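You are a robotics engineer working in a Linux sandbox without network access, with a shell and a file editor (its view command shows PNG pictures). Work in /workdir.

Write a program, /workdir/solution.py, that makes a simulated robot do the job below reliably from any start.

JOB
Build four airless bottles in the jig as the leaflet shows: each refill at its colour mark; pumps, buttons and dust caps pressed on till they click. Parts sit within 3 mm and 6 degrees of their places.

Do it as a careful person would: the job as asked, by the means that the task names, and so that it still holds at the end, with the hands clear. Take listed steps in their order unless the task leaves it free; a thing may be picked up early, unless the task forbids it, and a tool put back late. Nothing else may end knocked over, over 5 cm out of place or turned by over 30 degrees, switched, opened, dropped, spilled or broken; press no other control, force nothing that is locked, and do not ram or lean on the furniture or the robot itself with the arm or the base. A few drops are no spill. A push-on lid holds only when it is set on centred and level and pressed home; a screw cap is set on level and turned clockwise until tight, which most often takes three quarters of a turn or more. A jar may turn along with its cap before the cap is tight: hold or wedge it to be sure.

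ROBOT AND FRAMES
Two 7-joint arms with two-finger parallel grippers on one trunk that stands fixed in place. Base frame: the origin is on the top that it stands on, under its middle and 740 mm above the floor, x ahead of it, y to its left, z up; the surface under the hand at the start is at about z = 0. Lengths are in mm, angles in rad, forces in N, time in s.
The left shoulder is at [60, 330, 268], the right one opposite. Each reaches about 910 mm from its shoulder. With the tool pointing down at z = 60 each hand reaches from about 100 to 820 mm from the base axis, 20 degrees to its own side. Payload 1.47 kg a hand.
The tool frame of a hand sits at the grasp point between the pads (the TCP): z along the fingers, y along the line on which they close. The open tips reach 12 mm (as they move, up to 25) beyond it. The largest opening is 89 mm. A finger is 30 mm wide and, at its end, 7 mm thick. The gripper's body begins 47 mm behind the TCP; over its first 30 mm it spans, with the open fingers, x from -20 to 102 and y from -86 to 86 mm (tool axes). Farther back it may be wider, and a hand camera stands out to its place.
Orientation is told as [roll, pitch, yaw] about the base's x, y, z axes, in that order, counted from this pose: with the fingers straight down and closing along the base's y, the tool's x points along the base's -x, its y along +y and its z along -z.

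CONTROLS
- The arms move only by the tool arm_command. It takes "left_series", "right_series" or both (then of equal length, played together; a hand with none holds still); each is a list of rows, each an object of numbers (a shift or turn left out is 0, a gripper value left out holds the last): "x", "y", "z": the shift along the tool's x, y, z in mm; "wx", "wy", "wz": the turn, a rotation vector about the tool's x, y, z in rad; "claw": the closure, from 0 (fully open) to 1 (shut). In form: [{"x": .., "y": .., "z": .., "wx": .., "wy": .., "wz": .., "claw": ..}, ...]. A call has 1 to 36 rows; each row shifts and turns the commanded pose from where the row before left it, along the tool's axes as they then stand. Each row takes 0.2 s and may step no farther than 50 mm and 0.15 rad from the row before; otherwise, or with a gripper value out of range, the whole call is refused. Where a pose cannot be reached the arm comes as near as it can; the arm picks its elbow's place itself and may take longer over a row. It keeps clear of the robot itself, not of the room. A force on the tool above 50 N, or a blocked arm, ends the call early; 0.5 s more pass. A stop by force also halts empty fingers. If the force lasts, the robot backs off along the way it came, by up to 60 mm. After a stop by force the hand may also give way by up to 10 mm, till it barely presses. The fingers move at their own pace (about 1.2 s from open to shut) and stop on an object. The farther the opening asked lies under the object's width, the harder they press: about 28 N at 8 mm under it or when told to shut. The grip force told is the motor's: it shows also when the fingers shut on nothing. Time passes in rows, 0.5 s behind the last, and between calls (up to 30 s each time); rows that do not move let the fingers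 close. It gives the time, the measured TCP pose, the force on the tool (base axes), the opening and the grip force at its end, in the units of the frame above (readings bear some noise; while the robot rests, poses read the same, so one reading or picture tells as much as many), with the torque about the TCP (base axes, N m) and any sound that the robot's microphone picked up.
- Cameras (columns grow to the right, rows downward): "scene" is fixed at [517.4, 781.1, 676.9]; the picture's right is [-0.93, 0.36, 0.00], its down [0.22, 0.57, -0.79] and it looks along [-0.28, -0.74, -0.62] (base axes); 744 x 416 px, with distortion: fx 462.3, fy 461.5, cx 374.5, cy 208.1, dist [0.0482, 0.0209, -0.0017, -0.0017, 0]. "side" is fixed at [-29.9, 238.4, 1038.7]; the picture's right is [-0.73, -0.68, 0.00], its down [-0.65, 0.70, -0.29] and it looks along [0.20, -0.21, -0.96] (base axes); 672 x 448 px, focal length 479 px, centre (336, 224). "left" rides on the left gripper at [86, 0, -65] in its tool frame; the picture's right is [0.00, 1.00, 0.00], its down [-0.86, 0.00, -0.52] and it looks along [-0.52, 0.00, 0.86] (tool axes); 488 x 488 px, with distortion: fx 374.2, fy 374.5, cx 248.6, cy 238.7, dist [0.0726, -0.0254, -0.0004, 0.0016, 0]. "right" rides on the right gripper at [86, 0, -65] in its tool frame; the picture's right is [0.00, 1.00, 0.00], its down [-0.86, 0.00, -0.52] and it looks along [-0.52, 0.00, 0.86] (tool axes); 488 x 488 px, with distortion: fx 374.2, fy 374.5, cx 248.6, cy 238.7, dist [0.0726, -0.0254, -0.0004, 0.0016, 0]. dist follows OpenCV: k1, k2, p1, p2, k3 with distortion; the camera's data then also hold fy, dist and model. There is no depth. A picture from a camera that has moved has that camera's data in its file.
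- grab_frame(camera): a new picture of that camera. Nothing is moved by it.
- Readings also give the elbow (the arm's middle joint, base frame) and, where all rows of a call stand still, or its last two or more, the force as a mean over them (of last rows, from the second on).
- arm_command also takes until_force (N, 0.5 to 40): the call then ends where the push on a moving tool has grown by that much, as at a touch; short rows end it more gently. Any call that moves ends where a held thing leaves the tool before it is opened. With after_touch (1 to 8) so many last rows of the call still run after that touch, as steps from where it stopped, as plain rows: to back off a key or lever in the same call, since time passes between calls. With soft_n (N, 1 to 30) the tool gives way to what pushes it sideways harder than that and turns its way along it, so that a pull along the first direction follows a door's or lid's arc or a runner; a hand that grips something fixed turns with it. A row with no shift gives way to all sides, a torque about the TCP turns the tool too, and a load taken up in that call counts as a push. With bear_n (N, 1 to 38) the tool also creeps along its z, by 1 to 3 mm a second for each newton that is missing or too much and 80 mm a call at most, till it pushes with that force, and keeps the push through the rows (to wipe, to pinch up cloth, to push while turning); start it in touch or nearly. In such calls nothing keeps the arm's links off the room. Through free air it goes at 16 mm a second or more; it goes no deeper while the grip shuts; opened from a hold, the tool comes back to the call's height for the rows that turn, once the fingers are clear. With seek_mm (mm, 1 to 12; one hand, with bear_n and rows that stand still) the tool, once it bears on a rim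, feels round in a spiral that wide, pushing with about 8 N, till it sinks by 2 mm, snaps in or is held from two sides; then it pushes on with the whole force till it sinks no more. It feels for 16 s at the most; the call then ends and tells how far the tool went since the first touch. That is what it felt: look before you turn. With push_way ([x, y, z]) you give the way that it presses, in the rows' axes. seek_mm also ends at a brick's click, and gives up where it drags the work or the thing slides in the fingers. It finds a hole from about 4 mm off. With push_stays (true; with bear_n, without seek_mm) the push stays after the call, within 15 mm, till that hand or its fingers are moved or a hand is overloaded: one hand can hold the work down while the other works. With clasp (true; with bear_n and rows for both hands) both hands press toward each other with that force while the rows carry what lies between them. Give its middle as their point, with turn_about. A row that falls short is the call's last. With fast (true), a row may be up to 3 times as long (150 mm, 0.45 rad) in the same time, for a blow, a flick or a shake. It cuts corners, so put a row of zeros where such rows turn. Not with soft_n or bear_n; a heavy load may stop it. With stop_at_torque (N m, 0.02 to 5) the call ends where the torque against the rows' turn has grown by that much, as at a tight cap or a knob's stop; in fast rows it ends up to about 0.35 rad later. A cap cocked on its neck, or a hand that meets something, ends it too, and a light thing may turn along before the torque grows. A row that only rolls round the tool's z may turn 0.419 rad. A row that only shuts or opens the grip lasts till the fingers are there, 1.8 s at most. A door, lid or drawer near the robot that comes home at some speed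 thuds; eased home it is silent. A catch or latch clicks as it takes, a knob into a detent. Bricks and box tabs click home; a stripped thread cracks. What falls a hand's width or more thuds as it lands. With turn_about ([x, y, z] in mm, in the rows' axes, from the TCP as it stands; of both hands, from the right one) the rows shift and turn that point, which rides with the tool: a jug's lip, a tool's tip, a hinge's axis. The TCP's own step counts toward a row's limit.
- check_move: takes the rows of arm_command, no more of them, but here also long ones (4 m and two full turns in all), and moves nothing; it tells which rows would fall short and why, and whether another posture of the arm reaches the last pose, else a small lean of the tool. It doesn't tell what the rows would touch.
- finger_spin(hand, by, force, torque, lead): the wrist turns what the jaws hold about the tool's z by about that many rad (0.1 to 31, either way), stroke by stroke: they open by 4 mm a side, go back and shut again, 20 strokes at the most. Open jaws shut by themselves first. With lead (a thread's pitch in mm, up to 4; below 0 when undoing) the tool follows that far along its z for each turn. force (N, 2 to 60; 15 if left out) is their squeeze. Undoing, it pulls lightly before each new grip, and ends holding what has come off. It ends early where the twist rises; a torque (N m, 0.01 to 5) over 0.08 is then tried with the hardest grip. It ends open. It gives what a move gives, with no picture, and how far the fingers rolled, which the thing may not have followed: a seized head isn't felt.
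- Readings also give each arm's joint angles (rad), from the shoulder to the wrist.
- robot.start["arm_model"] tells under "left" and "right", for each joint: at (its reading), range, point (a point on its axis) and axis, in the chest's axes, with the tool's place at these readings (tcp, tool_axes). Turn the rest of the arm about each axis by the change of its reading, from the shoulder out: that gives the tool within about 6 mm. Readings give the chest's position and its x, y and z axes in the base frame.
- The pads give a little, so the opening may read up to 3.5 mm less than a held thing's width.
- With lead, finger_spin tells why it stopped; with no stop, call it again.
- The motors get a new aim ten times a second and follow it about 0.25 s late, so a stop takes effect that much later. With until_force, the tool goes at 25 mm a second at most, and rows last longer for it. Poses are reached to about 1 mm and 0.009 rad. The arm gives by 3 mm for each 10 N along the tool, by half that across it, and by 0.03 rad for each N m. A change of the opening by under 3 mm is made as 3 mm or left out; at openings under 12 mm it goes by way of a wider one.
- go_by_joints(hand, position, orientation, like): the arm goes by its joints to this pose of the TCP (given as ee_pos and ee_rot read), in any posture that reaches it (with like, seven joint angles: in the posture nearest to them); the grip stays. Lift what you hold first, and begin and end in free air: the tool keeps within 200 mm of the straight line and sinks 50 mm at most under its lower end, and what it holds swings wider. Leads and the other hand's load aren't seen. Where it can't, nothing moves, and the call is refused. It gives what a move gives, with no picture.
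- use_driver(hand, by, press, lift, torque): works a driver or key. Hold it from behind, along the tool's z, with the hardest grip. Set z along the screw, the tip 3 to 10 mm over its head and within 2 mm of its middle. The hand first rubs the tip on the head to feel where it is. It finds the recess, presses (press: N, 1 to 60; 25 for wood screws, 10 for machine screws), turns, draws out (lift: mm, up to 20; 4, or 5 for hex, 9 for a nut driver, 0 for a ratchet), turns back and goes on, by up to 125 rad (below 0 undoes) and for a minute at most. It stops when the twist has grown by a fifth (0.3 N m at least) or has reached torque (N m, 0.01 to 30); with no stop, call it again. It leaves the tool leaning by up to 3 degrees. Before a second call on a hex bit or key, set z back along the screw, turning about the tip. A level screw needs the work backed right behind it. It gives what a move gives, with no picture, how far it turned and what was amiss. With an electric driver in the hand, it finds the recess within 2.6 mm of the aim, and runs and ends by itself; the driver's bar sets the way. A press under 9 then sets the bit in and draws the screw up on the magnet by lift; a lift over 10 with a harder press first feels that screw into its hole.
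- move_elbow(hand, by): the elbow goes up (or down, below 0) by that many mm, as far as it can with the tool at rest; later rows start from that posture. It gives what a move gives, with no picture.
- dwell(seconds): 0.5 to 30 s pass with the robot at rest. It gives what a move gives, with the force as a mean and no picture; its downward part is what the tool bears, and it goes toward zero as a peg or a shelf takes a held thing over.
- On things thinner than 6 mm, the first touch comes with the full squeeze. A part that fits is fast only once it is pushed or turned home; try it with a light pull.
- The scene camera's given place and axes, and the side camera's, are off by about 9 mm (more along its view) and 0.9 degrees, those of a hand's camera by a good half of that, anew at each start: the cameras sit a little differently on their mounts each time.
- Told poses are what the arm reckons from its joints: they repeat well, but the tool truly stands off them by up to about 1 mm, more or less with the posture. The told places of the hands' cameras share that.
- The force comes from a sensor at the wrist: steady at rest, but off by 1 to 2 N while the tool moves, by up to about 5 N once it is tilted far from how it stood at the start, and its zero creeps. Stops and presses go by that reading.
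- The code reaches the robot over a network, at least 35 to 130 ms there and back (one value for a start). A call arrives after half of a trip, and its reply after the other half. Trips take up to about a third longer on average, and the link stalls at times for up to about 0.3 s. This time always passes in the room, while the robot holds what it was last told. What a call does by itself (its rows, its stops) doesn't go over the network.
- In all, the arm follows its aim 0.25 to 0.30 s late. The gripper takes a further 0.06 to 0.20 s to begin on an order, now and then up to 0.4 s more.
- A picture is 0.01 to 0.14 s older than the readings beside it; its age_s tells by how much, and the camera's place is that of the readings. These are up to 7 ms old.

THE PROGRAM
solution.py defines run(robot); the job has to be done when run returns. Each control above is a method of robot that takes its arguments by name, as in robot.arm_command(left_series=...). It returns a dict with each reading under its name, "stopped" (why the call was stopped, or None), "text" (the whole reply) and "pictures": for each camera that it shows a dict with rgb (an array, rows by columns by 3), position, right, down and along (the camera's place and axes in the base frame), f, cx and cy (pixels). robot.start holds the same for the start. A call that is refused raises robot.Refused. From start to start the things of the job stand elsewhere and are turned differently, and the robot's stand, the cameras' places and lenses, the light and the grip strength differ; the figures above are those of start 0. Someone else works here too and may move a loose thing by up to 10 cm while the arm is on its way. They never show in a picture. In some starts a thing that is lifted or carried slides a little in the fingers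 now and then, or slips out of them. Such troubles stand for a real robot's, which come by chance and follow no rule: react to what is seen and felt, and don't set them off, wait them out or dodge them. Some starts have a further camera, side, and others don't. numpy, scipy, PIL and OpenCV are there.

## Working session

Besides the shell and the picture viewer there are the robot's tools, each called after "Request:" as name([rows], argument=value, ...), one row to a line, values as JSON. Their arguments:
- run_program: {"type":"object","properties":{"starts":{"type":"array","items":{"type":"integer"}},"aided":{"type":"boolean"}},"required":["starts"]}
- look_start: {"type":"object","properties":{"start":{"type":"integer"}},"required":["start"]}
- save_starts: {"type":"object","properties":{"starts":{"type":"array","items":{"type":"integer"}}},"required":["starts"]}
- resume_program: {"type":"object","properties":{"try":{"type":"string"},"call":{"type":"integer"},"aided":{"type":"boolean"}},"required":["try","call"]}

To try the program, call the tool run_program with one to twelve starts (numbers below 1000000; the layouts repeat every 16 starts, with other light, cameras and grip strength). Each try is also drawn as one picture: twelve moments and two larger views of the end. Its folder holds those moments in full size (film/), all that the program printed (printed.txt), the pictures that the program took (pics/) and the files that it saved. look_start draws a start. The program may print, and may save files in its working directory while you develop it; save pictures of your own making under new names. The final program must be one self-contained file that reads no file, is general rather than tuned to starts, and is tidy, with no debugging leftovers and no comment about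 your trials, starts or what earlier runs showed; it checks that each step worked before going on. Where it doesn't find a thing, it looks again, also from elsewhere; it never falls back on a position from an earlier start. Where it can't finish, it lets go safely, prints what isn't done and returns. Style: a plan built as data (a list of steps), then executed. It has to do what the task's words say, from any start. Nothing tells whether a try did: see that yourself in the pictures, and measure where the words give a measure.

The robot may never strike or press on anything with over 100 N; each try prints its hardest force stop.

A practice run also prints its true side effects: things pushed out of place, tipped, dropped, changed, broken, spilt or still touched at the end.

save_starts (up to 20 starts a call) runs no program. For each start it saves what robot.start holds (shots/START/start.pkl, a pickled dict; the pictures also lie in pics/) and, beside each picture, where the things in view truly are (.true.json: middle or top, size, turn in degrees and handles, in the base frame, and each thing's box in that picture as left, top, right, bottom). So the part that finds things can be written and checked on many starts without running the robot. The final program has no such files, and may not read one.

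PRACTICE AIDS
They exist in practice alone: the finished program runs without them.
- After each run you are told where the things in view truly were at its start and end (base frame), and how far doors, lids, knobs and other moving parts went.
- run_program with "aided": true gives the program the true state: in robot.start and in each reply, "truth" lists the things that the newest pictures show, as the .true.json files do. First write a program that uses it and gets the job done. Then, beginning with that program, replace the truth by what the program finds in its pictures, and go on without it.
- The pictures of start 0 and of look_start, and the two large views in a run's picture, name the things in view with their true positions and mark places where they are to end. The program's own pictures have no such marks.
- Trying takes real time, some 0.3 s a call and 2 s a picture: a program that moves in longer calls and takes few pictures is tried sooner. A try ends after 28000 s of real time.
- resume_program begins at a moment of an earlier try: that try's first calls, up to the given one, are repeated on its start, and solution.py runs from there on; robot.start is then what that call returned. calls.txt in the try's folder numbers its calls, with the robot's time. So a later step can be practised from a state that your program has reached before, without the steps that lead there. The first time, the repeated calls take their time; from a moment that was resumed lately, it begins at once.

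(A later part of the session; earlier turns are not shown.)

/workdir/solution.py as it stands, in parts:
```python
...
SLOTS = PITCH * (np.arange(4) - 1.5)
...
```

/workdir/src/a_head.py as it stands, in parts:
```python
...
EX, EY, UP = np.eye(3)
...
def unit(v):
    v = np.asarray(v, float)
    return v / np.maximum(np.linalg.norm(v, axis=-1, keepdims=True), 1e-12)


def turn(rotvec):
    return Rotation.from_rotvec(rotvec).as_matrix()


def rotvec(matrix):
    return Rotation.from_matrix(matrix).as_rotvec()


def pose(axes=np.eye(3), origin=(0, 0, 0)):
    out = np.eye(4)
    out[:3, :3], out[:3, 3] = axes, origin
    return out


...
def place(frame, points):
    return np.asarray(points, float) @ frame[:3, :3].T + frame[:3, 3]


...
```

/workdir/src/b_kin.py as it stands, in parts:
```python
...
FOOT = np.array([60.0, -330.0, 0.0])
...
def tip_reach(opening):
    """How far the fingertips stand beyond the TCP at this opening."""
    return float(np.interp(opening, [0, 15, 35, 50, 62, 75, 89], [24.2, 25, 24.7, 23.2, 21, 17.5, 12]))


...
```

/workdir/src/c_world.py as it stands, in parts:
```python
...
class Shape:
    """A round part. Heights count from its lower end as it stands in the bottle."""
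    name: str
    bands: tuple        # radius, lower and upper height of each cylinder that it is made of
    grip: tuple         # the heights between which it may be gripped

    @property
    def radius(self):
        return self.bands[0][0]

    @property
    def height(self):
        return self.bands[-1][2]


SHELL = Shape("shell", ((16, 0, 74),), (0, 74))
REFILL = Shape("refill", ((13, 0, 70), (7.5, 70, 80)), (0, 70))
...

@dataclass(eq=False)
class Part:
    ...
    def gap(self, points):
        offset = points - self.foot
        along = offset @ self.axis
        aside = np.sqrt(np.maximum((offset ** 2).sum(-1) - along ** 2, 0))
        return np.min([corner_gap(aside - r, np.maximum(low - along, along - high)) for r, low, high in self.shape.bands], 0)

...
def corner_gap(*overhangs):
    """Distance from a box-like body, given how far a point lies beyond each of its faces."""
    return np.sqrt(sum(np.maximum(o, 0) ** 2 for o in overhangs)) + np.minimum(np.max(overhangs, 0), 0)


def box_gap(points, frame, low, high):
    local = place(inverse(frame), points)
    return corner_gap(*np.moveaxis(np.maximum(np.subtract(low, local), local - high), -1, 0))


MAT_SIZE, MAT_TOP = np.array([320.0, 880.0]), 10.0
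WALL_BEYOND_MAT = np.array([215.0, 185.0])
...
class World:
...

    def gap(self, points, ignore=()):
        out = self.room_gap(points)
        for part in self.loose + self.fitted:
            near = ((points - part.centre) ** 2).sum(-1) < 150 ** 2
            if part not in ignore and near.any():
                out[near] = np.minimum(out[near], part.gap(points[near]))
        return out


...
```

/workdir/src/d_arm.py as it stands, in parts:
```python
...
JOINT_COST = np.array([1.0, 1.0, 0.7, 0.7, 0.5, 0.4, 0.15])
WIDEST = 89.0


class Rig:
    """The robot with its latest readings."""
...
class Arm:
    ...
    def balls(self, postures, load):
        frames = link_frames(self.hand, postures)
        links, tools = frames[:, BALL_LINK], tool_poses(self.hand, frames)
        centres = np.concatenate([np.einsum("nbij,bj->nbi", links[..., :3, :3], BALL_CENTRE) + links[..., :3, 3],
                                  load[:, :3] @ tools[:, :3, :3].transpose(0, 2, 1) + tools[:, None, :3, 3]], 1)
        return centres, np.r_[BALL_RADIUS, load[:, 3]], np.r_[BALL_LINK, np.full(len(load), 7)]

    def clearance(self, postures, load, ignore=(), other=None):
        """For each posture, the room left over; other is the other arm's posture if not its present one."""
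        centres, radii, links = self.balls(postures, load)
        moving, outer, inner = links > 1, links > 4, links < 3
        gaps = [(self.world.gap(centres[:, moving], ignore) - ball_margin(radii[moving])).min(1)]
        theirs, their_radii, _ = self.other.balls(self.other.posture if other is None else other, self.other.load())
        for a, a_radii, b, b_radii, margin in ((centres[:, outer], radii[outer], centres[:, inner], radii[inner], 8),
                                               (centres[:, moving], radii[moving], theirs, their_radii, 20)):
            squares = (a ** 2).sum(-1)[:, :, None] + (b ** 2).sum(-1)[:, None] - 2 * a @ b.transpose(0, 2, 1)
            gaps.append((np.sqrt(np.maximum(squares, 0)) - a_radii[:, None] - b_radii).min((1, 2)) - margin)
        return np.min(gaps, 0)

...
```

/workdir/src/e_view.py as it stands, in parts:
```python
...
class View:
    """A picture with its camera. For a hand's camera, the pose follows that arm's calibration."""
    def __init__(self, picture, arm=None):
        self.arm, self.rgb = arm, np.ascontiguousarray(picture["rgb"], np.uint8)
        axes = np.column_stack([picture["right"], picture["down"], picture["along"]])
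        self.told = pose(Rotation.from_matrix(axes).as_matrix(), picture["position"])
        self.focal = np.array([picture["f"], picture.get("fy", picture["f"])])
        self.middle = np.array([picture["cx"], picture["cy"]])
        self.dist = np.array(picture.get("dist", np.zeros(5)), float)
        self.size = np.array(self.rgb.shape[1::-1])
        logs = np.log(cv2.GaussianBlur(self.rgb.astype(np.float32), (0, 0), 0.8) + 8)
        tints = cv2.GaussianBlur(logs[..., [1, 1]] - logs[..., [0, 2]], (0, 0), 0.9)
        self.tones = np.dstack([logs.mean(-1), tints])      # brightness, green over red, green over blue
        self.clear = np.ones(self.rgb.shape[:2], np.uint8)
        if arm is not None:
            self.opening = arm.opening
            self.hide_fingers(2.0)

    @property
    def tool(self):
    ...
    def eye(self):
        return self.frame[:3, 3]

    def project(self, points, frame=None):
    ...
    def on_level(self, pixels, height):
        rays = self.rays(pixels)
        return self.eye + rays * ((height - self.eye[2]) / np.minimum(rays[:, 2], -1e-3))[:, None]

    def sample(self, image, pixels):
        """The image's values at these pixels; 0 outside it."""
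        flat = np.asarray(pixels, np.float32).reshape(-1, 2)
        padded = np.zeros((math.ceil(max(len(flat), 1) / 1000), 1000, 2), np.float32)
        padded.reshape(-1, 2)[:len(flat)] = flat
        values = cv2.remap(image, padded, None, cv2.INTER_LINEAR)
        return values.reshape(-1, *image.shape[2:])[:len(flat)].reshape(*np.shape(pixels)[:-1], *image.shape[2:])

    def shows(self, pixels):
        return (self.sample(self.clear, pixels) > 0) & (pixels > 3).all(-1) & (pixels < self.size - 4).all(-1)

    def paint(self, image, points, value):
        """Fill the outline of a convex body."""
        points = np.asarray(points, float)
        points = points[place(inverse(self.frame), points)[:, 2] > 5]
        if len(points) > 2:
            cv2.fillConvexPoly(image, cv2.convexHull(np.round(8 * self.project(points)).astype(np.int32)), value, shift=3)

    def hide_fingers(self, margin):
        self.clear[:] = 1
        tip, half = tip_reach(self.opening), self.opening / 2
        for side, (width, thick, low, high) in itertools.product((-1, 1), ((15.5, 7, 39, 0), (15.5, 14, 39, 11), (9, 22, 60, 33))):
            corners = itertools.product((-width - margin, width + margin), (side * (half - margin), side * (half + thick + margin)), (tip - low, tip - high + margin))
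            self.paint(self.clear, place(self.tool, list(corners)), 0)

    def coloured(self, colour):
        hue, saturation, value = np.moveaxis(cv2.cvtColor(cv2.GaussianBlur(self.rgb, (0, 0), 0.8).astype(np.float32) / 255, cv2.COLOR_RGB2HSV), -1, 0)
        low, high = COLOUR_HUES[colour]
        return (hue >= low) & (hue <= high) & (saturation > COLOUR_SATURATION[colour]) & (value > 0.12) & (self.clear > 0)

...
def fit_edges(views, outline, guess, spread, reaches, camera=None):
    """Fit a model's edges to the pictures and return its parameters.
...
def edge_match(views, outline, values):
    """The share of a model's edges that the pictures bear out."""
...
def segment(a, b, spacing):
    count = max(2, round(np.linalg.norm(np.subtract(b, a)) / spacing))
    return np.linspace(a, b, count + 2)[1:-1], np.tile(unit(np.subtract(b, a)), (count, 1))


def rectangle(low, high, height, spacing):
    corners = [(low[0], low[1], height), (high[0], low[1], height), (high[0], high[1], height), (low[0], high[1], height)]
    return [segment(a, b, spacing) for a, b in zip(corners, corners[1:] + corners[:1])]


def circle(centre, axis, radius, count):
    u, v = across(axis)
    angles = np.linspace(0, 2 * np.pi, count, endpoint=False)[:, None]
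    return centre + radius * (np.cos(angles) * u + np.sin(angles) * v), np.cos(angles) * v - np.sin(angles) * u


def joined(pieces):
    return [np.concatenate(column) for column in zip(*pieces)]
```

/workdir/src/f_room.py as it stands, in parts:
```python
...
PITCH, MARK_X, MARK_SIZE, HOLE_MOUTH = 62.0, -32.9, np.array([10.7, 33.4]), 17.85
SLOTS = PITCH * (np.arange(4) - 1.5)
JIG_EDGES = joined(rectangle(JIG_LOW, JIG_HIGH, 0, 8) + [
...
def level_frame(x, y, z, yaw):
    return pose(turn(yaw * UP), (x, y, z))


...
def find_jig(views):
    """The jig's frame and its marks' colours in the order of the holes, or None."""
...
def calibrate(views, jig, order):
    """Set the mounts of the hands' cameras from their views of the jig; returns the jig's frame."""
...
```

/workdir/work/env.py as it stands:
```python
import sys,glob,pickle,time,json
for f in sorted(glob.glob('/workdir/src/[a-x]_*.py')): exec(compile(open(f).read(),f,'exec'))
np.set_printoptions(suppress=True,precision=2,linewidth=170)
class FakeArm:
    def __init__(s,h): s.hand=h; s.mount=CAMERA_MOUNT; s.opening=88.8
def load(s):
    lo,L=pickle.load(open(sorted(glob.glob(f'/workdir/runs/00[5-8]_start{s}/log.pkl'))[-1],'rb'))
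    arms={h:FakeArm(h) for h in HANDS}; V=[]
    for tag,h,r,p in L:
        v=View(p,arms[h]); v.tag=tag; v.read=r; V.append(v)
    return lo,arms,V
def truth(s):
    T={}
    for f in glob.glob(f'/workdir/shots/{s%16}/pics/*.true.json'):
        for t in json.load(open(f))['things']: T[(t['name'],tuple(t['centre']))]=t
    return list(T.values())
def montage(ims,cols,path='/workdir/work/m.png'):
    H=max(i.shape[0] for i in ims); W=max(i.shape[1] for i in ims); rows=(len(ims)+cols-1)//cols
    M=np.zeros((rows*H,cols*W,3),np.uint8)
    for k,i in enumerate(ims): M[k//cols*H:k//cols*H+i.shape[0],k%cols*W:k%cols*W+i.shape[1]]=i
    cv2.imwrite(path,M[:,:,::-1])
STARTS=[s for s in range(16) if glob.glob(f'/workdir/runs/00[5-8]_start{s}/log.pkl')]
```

View /workdir/work/m.png

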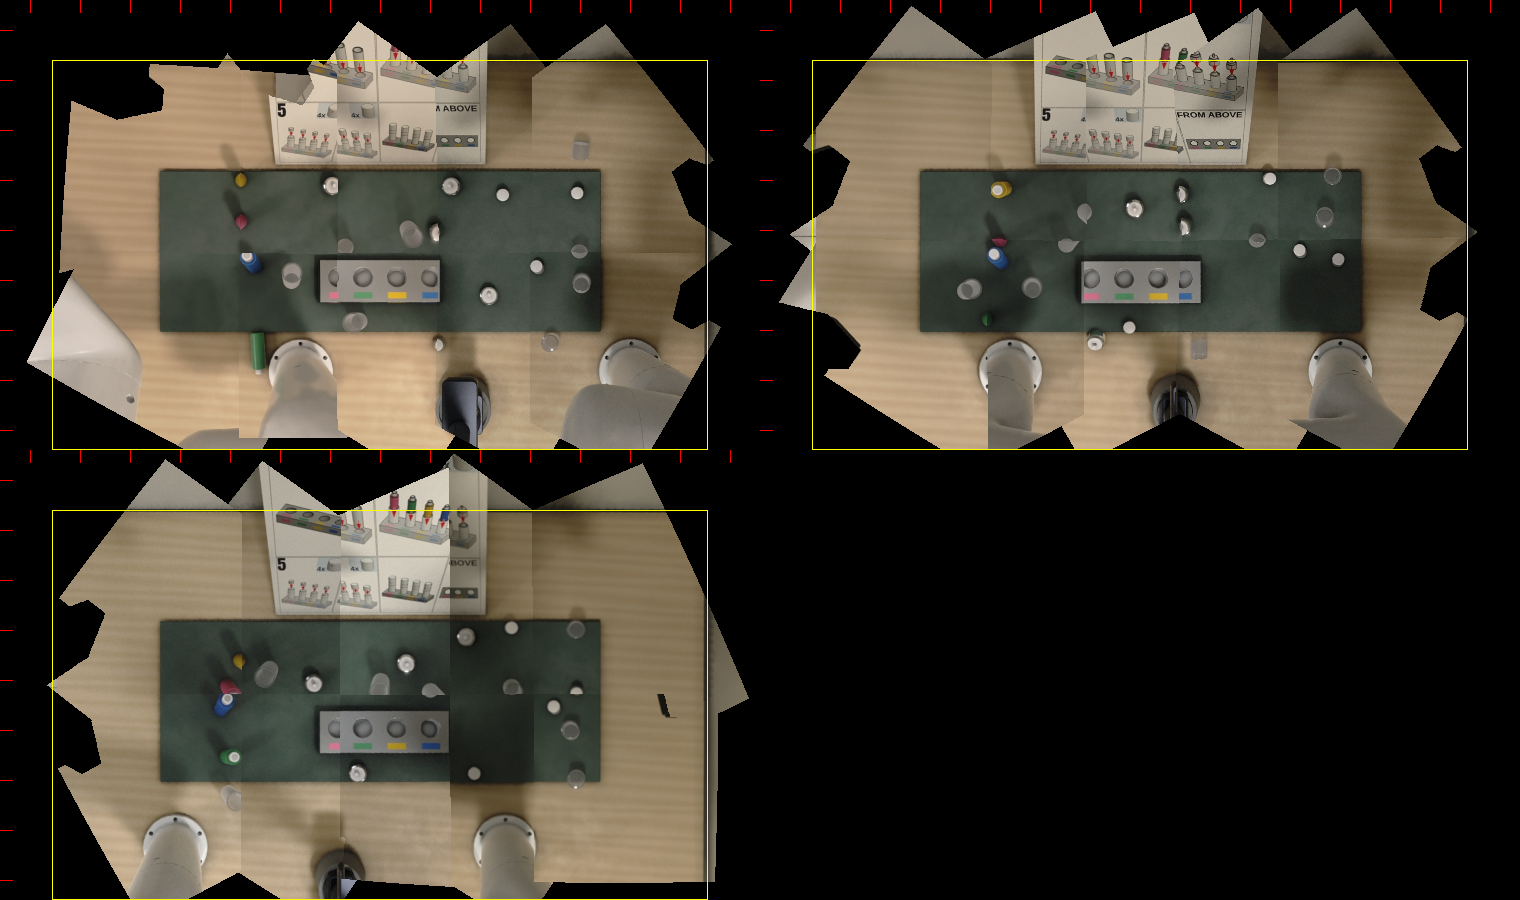

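```bash
cd /workdir
python3 - <<'E'
s=open('src/c_world.py').read()
s=s.replace('''    grip: tuple         # the heights between which it may be gripped
''','''    seat: float         # how far its lower end lies above the jig's top in the finished bottle
    clear: bool = False
''')
a=s.index('SHELL = Shape'); b=s.index('@dataclass(eq=False)')
s=s[:a]+'''SHELL = Shape("shell", ((16, 0, 74),), -20, clear=True)
REFILL = Shape("refill", ((13, 0, 70), (7.5, 70, 80)), -16)
PUMP = Shape("pump", ((16, 0, 18), (13.3, 18, 26), (3, 26, 36)), 54)
BUTTON = Shape("button", ((11.5, 0, 17),), 83)
CAP = Shape("dust cap", ((16, 0, 33),), 72, clear=True)
SHAPES = (SHELL, REFILL, PUMP, BUTTON, CAP)


'''+s[b:]
a=s.index('MAT_SIZE, MAT_TOP'); b=s.index('    def gap(self, points, ignore=()):')
s=s[:a]+'''MAT_SIZE, MAT_TOP = np.array([324.0, 880.0]), 10.0
WALL_BEYOND_MAT = np.array([215.0, 205.0])
JIG_LOW, JIG_HIGH = np.array([-45.3, -126.3, -26.0]), np.array([31.5, 126.3, 0.0])
JIG_TOP = 36.0
LEAFLET_SIZE, LEAFLET_LEAN = np.array([420.0, 305.0]), 0.52


@dataclass
class World:
    mat_low: np.ndarray
    mat_high: np.ndarray
    jig: np.ndarray = None          # frame on its top, amid the holes; y runs along the row
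    leaflet: np.ndarray = None      # frame on the table, amid its lower edge; y runs along that edge
    loose: list = field(default_factory=list)
    fitted: list = field(default_factory=list)

    def inside_mat(self, points):
        """How far the points lie within the mat's outline; below 0 outside it."""
        return np.minimum(points[..., :2] - self.mat_low, self.mat_high - points[..., :2]).min(-1)

    def floor(self, points):
        return MAT_TOP * (self.inside_mat(points) > 0)

    def wall_gap(self, points):
        sides = np.maximum([-self.mat_low[1], self.mat_high[1] + 100] + WALL_BEYOND_MAT[1], 190 - FOOT[1])
        return np.min([self.mat_high[0] + WALL_BEYOND_MAT[0] - points[..., 0], points[..., 1] + sides[0], sides[1] - points[..., 1]], 0)

    def boxes(self):
        """The jig and the leaflet with its stand, each as a frame and two opposite corners."""
        out = [] if self.jig is None else [(self.jig, JIG_LOW, JIG_HIGH)]
        if self.leaflet is not None:
            half, sheet = LEAFLET_SIZE[0] / 2, self.leaflet @ pose(turn(LEAFLET_LEAN * EY))
            out += [(sheet, (-1, -half, 0), (5, half, LEAFLET_SIZE[1])), (self.leaflet, (0, -half, 0), (205, half, 4)),
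                    (self.leaflet, (95, 30 - half, 0), (205, half - 30, 165))]
        return out

    def room_gap(self, points):
        """Distance to the table, the mat, the walls, the leaflet, the jig and the robot's trunk and feet."""
        x, y, z = np.moveaxis(points, -1, 0)
        gaps = [z, box_gap(points, np.eye(4), [*self.mat_low, -50], [*self.mat_high, MAT_TOP]), self.wall_gap(points),
                corner_gap(np.hypot(x, y) - 50, z - 130), np.hypot(x + 20 + 0.2 * z, y) - 45,
                corner_gap(np.hypot(x - FOOT[0], abs(y) + FOOT[1]) - 64, z - 12)]
        if self.leaflet is None:
            gaps.append(corner_gap(0.85 * (self.mat_high[0] - x) + 0.52 * z - 20, z - 300))
        return np.min(gaps + [box_gap(points, *box) for box in self.boxes()], 0)

'''+s[b:]
open('src/c_world.py','w').write(s)
s=open('src/f_room.py').read()
s+='''

def measure_mat(views, world):
    def outline(view, values):
        pieces = []
        for points, tangents in rectangle((0, 0), (1, 1), 0, 0.03):
            points = np.column_stack([values[:2] + points[:, :2] * (values[2:] - values[:2]), np.full(len(points), MAT_TOP)])
            pieces.append((points, tangents, 1.0 * (((view.eye - points) * np.cross(tangents, UP)).sum(1) < -5)))
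        return joined(pieces)

    guess = np.r_[world.jig[:2, 3] - JIG_ON_MAT, world.jig[:2, 3] - JIG_ON_MAT + MAT_SIZE]
    values = fit_edges(views, outline, guess, [10] * 4, (12, 7, 4, 2))
    world.mat_low, world.mat_high = values[:2], values[2:]


def measure_leaflet(views, world):
    half = LEAFLET_SIZE[0] / 2
    edges = joined([segment((0, -half, 3), (0, half, 3), 12)] + [segment((0, y, 0), (0, y, 250), 8) for y in (-half, half)])

    def outline(view, values):
        frame = level_frame(*values[:2], 0, values[2] / 100) @ pose(turn(LEAFLET_LEAN * EY))
        return place(frame, edges[0]), edges[1] @ frame[:3, :3].T, np.ones(len(edges[0]))

    guesses = [(world.mat_high[0] + 10, (world.mat_low[1] + world.mat_high[1]) / 2 + shift, 0) for shift in (-20, 0, 20)]
    values = max((fit_edges(views, outline, guess, (8, 15, 2), (8, 5, 3, 2)) for guess in guesses), key=lambda v: edge_match(views, outline, v))
    world.leaflet = level_frame(*values[:2], 0, values[2] / 100)
    return edge_match(views, outline, values)
'''
s=s.replace("SLOTS = PITCH","JIG_ON_MAT = np.array([101.4, 440.0])\nSLOTS = PITCH")
open('src/f_room.py','w').write(s)
E
cat >> work/env.py <<'E'
def setup(s):
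    import os
    lo,arms,V=load(s); c=f'/workdir/work/cache{s}.pkl'
    if os.path.exists(c):
        d,m,order=pickle.load(open(c,'rb')); W=World(*d)
        for h in m: arms[h].mount=m[h]
    else:
        J,order=find_jig(V); W=World(lo,lo+MAT_SIZE,calibrate(V,J,order)); measure_mat(V,W); print(s,'leaflet',measure_leaflet(V,W),W.leaflet[:3,3]-W.jig[:3,3],rotvec(W.leaflet[:3,:3]),W.mat_low-W.jig[:2,3],W.mat_high-W.jig[:2,3])
        pickle.dump(((W.mat_low,W.mat_high,W.jig,W.leaflet),{h:a.mount for h,a in arms.items()},order),open(c,'wb'))
    return W,arms,V
E
python3 - <<'E'
exec(open('work/env.py').read())
ims=[]
for s in STARTS:
    W,arms,V=setup(s)
    if s in (5,6,0):
        for v in (V[1],V[2],[v for v in V if v.tag=='survey'][8]):
            im=v.rgb.copy()
            for F,a,b in W.boxes()[1:]:
                C=np.array(list(itertools.product(*zip(a,b))),float)
                for i,j in itertools.combinations(range(8),2):
                    if bin(i^j).count('1')==1:
                        for p in v.project(place(F,np.linspace(C[i],C[j],40))): cv2.circle(im,(int(p[0]),int(p[1])),0,(255,0,0))
            ims.append(im)
montage(ims,3)
E
```

```text
0 leaflet 0.717247741060259 [230.06   0.21 -36.  ] [ 0.  0. -0.] [-100.88 -439.27] [222.41 439.63]
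1 leaflet 0.8259181157599342 [229.69  -0.74 -36.  ] [0. 0. 0.] [-100.79 -439.04] [221.84 438.92]
2 leaflet 0.7009159958613946 [230.37   0.2  -36.  ] [0. 0. 0.] [-101.15 -438.25] [223.03 439.39]
3 leaflet 0.763690904195838 [230.25   0.25 -36.  ] [0. 0. 0.] [-100.94 -439.17] [223.06 440.13]
4 leaflet 0.7198634003283595 [230.53  -0.6  -36.  ] [0. 0. 0.] [-100.28 -440.  ] [222.36 440.  ]
5 leaflet 0.7520699838422924 [230.42   0.06 -36.  ] [ 0.  0. -0.] [-100.93 -439.13] [222.86 440.32]
6 leaflet 0.7207884055750299 [229.97   0.29 -36.  ] [0. 0. 0.] [-100.78 -439.35] [221.94 439.13]
7 leaflet 0.7958983275080886 [229.91   0.21 -36.  ] [0. 0. 0.] [-101.04 -439.07] [222.25 439.19]
8 leaflet 0.6789752600275865 [230.44  -0.17 -36.  ] [0. 0. 0.] [-101.11 -440.19] [222.66 439.49]
9 leaflet 0.6712531135624363 [230.34  -0.27 -36.  ] [0. 0. 0.] [-101.12 -441.12] [222.41 439.61]
10 leaflet 0.6432743089474706 [230.57   1.01 -36.  ] [ 0.  0. -0.] [-101.14 -439.83] [222.82 440.53]
11 leaflet 0.6514384936272604 [230.18   0.12 -36.  ] [ 0.  0. -0.] [-101.06 -439.33] [222.12 440.18]
12 leaflet 0.7570252581541836 [229.8    0.11 -36.  ] [0. 0. 0.] [-100.87 -438.41] [221.88 439.12]
13 leaflet 0.7986737054433398 [230.18   0.4  -36.  ] [0. 0. 0.] [-101.23 -439.68] [222.23 440.  ]
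15 leaflet 0.7610158540639308 [230.19  -0.17 -36.  ] [ 0.  0. -0.] [-100.93 -438.94] [222.51 439.41]
```

View /workdir/work/m.png

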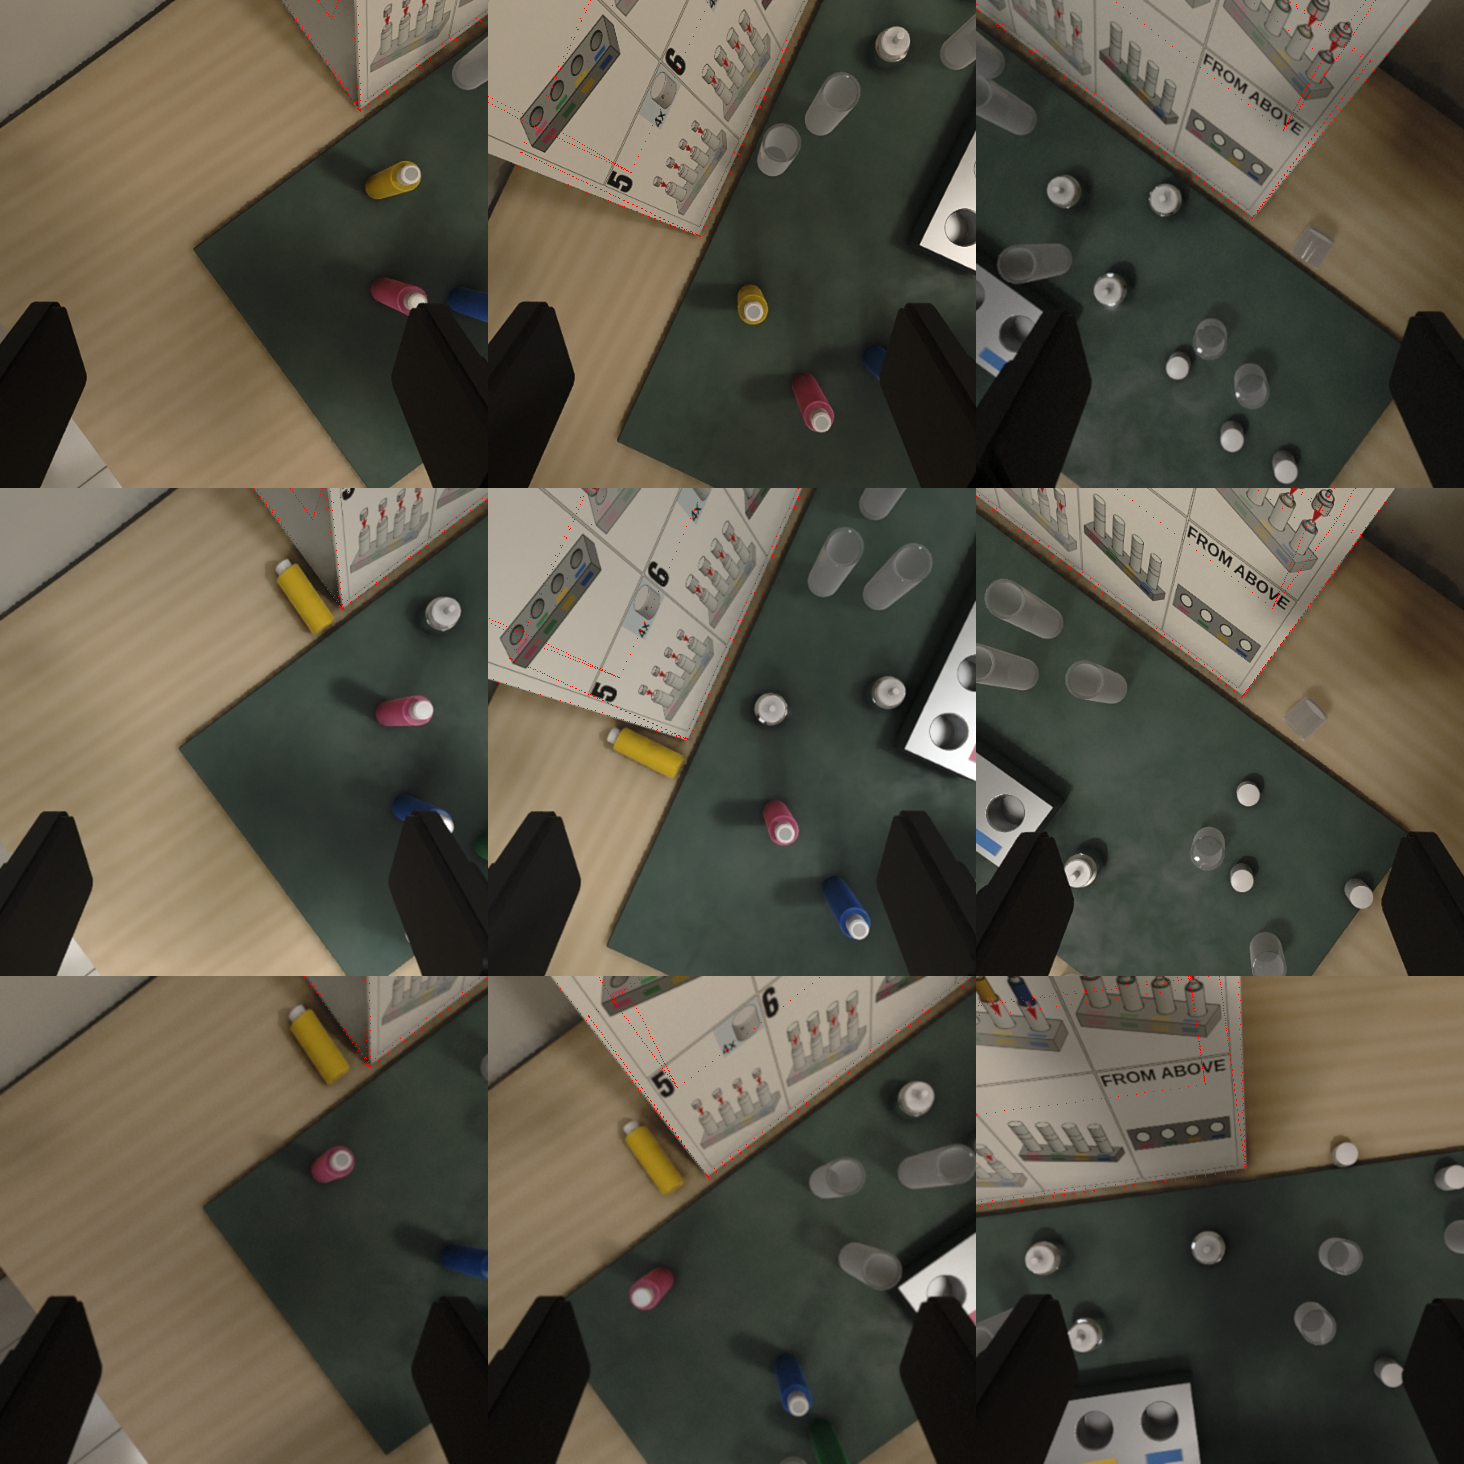

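```bash
cd /workdir && python3 - <<'E'
s=open('src/e_view.py').read()
s=s.replace('''            self.opening = arm.opening
            self.hide_fingers(2.0)
''','''            self.opening = arm.opening
            self.robot_balls = arm.balls_in_sight()
            self.hide_robot(2.0)
''')
a=s.index('    def hide_fingers'); b=s.index('    def coloured')
s=s[:a]+'''    def paint_box(self, image, frame, low, high, margin=0.0):
        self.paint(image, place(frame, list(itertools.product(*zip(np.subtract(low, margin), np.add(high, margin))))), 0)

    def hide_robot(self, margin):
        self.clear[:] = 1
        tip, half = tip_reach(self.opening), self.opening / 2
        for side, (width, thick, low, high) in itertools.product((-1, 1), ((15.5, 7, 39, 0), (15.5, 14, 39, 11), (9, 22, 60, 33))):
            inner, outer = sorted((side * half, side * (half + thick)))
            self.paint_box(self.clear, self.tool, (-width, inner, tip - low), (width, outer, tip - high), margin)
        for *centre, radius in self.robot_balls:
            if unit(centre - self.eye) @ self.frame[:3, 2] > 0.3:
                self.paint(self.clear, circle(np.array(centre), unit(centre - self.eye), 1.08 * radius + 2, 16)[0], 0)

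'''+s[b:]
open('src/e_view.py','w').write(s)
s=open('src/d_arm.py').read()
s=s.replace('''    def clearance(self''','''    def balls_in_sight(self):
        """Balls round the parts of the robot that may show in this hand's pictures, apart from its fingers."""
        (own, own_radii, links), (theirs, their_radii, _) = (arm.balls(arm.posture, arm.load()) for arm in (self, self.other))
        return np.vstack([np.column_stack([own[0], own_radii])[links < 6], np.column_stack([theirs[0], their_radii]), TRUNK_BALLS])

    def clearance(self''')
s=s.replace("WIDEST = 89.0","WIDEST = 89.0\nTRUNK_BALLS = np.array([(-0.2 * z, 0, z, 58 if z < 140 else 35) for z in range(0, 500, 30)] + [(FOOT[0], y, 0, 62) for y in (FOOT[1], -FOOT[1])], float)")
open('src/d_arm.py','w').write(s)
s=open('work/env.py').read()
a=s.index('class FakeArm'); b=s.index('def truth')
s=s[:a]+'''class FakeRobot:
    def __init__(s,r): s.start=r
def views_of(L,W=None):
    rig=Rig(FakeRobot(L[0][2]),W); V=[]
    for tag,h,r,p in L:
        rig.state=dict(r); v=View(p,rig.arms[h]); v.tag=tag; v.read=r; V.append(v)
    return rig.arms,V
def load(s):
    lo,L=pickle.load(open(sorted(glob.glob(f'/workdir/runs/00[5-7]_start{s}/log.pkl'))[-1],'rb'))
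    return (lo,)+views_of(L)
'''+s[b:].replace('00[5-8]','00[5-7]')
open('work/env.py','w').write(s)
E
cat > src/g_find.py <<'E'


# --------------------------------------------------------------------------------- finding the parts

def standing_out(view, world):
    """For each pixel, how much it differs from the bare mat or table (0 to 1), and whether that can be told."""
    pixels = np.stack(np.meshgrid(*map(np.arange, view.size)), -1)
    on_mat, on_table = (view.on_level(pixels, height).reshape(*view.clear.shape, 3) for height in (MAT_TOP, 0))
    within_top, within_foot = world.inside_mat(on_mat), world.inside_mat(on_table)
    bare = view.clear.copy()
    for box in world.boxes():
        view.paint_box(bare, *box, margin=3)
    mat = (bare > 0) & (within_top > 2.5)
    table = (bare > 0) & (np.maximum(within_top, within_foot) < -3) & (within_foot > -200) & (world.wall_gap(on_table) > 12) & (on_table[..., 0] > -20)
    out = np.zeros((*bare.shape, 2), np.float32)
    for region, scale in ((mat, (0.4, 0.1, 0.12)), (table, (1.5, 0.075, 0.075))):
        if region.sum() > 500:
            local = np.median(view.tones[region], 0)
            for blur in (30, 22, 0):
                change = (view.tones - local) / np.float32(scale)
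                change[..., 0] = np.maximum(change[..., 0], 0)
                differs = np.linalg.norm(change, axis=-1)
                if blur:
                    plain = region * cv2.erode((differs < (1.2 if blur == 30 else 0.7)).astype(np.float32), np.ones((5, 5))) + np.float32(1e-4) * region
                    sums = cv2.resize(np.dstack([view.tones * plain[..., None], plain]), None, fx=0.25, fy=0.25, interpolation=cv2.INTER_AREA)
                    sums = cv2.resize(cv2.GaussianBlur(sums, (0, 0), blur / 4), bare.shape[::-1])
                    local = sums[..., :3] / np.maximum(sums[..., 3:], 1e-9)
            out[region] = np.column_stack([np.clip(2 * differs[region] - 1, 0, 1), np.ones(region.sum())])
    return out
E
python3 - <<'E'
exec(open('work/env.py').read())
ims=[]
for s,ks in ((0,(3,8)),(9,(0,4)),(11,(7,8)),(13,(0,7)),(7,(3,7)),(2,(4,7))):
    W,arms,V=setup(s); S=[v for v in V if v.tag=='survey']
    for k in ks:
        v=S[k]; t=time.time(); o=standing_out(v,W); dt=time.time()-t
        im=np.dstack([o[...,0]*255,o[...,0]*255,o[...,0]*255+(1-o[...,1])*120]).astype(np.uint8)
        ims+=[cv2.resize(i,None,fx=.55,fy=.55,interpolation=cv2.INTER_AREA) for i in ((255*(v.rgb/255.)**0.7).astype(np.uint8),im)]
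print(dt)
montage(ims,6)
E
```

```text
0.15582752227783203
```

View /workdir/work/m.png

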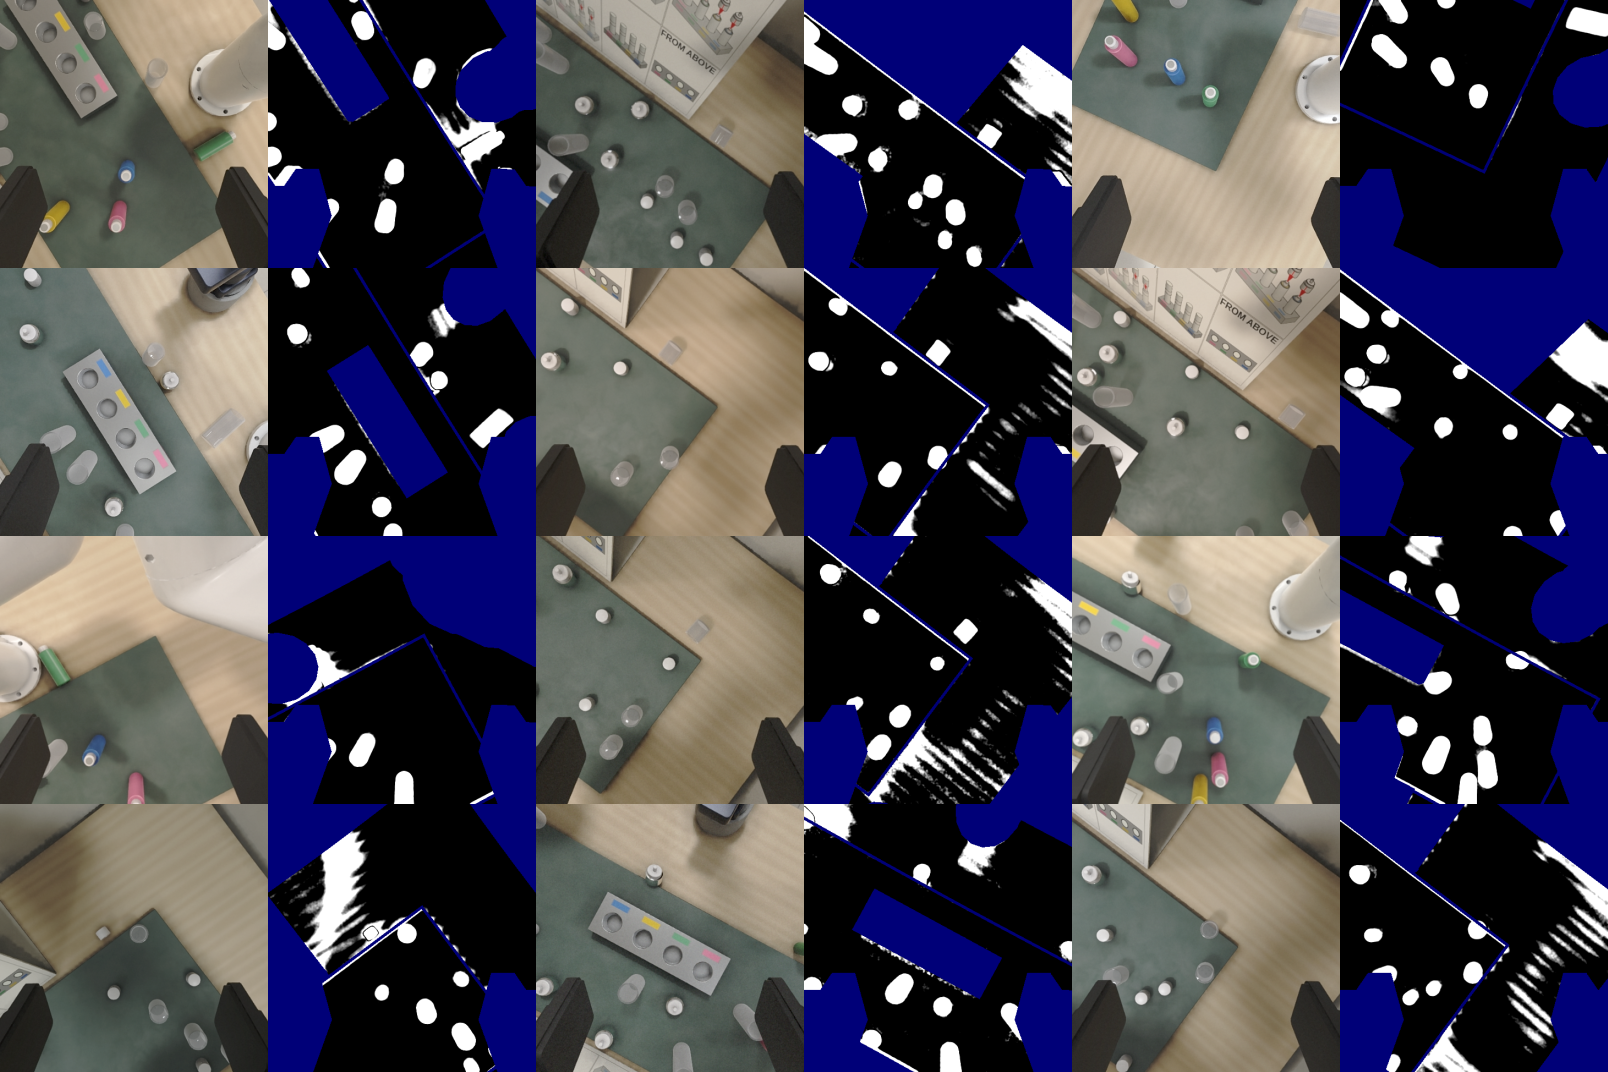

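```bash
cd /workdir && python3 - <<'E'
exec(open('work/env.py').read())
rows={k:[] for k in ['grey','mat','wood','blue','yellow','green','pink','rblue','ryellow','rgreen','rpink']}
for s in STARTS:
    W,arms,V=setup(s); T=truth(s)
    for v in V:
        px=v.project(np.array([[*(W.mat_low+[x,y]),10] for x in range(20,310,20) for y in range(20,870,20)])); m=np.median(v.sample(v.tones,px)[v.shows(px)],0); rows['mat'].append(m)
        g=v.project(place(W.jig,[[-33,y,0] for y in (-62,0,62)]))
        if v.shows(g).all():
            g=np.median(v.sample(v.tones,g),0); rows['grey'].append(g)
            for c,y in zip(['blue','yellow','green','pink'],SLOTS):
                px=v.project(place(W.jig,[[-33,y,0]]))
                if v.shows(px)[0]: rows[c].append(v.sample(v.tones,px)[0])
        for t in T:
            if 'refill' in t['name'] and t['tilt']==0:
                c=np.array(t['centre']); d=unit((v.eye-c)*[1,1,0]); px=v.project((c+13*d)[None])
                if v.shows(px)[0] and np.linalg.norm((v.eye-c)[:2])>120:
                    x=v.sample(v.tones,px)[0]; k='rpink' if x[1]<-.4 and x[2]<.3 else 'ryellow' if x[2]>.5 and x[1]<.1 else 'rblue' if x[2]<-.2 else 'rgreen'
                    rows[k].append(x)
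for k,r in rows.items():
    if r: r=np.array(r); print(k,len(r),*[np.percentile(r[:,i],[0,3,50,97,100]) for i in range(3)])
E
```

```text
grey 151 [4.6  4.66 4.95 5.47 5.57] [-0.07 -0.05 -0.01  0.05  0.06] [-0.04 -0.02  0.02  0.07  0.1 ]
mat 270 [3.69 3.89 4.2  4.46 4.61] [0.02 0.05 0.12 0.19 0.21] [0.02 0.03 0.11 0.16 0.18]
blue 146 [3.96 4.13 4.63 4.85 5.  ] [0.22 0.28 0.49 0.65 0.71] [-0.57 -0.54 -0.38 -0.3  -0.28]
yellow 151 [4.42 4.51 4.71 4.99 5.17] [-0.25 -0.23 -0.19 -0.13 -0.11] [0.76 0.82 1.26 1.41 1.43]
green 151 [4.46 4.49 4.65 4.91 5.04] [0.32 0.36 0.45 0.56 0.59] [0.23 0.25 0.3  0.37 0.39]
pink 145 [4.75 4.82 4.94 5.15 5.2 ] [-0.64 -0.6  -0.55 -0.5  -0.47] [-0.26 -0.23 -0.18 -0.14 -0.13]
rblue 60 [3.38 3.51 3.83 4.26 4.33] [0.15 0.23 0.42 0.6  0.65] [-0.67 -0.64 -0.55 -0.37 -0.35]
ryellow 19 [3.9  3.92 4.3  4.48 4.49] [-0.29 -0.27 -0.21 -0.16 -0.15] [1.3  1.3  1.42 1.51 1.53]
rgreen 20 [3.51 3.58 3.96 4.43 4.77] [-0.19  0.14  0.57  0.71  0.71] [-0.03  0.17  0.47  0.59  0.59]
rpink 57 [3.81 3.92 4.34 4.76 4.8 ] [-0.9  -0.89 -0.8  -0.65 -0.6 ] [-0.4  -0.38 -0.27 -0.05 -0.01]
```

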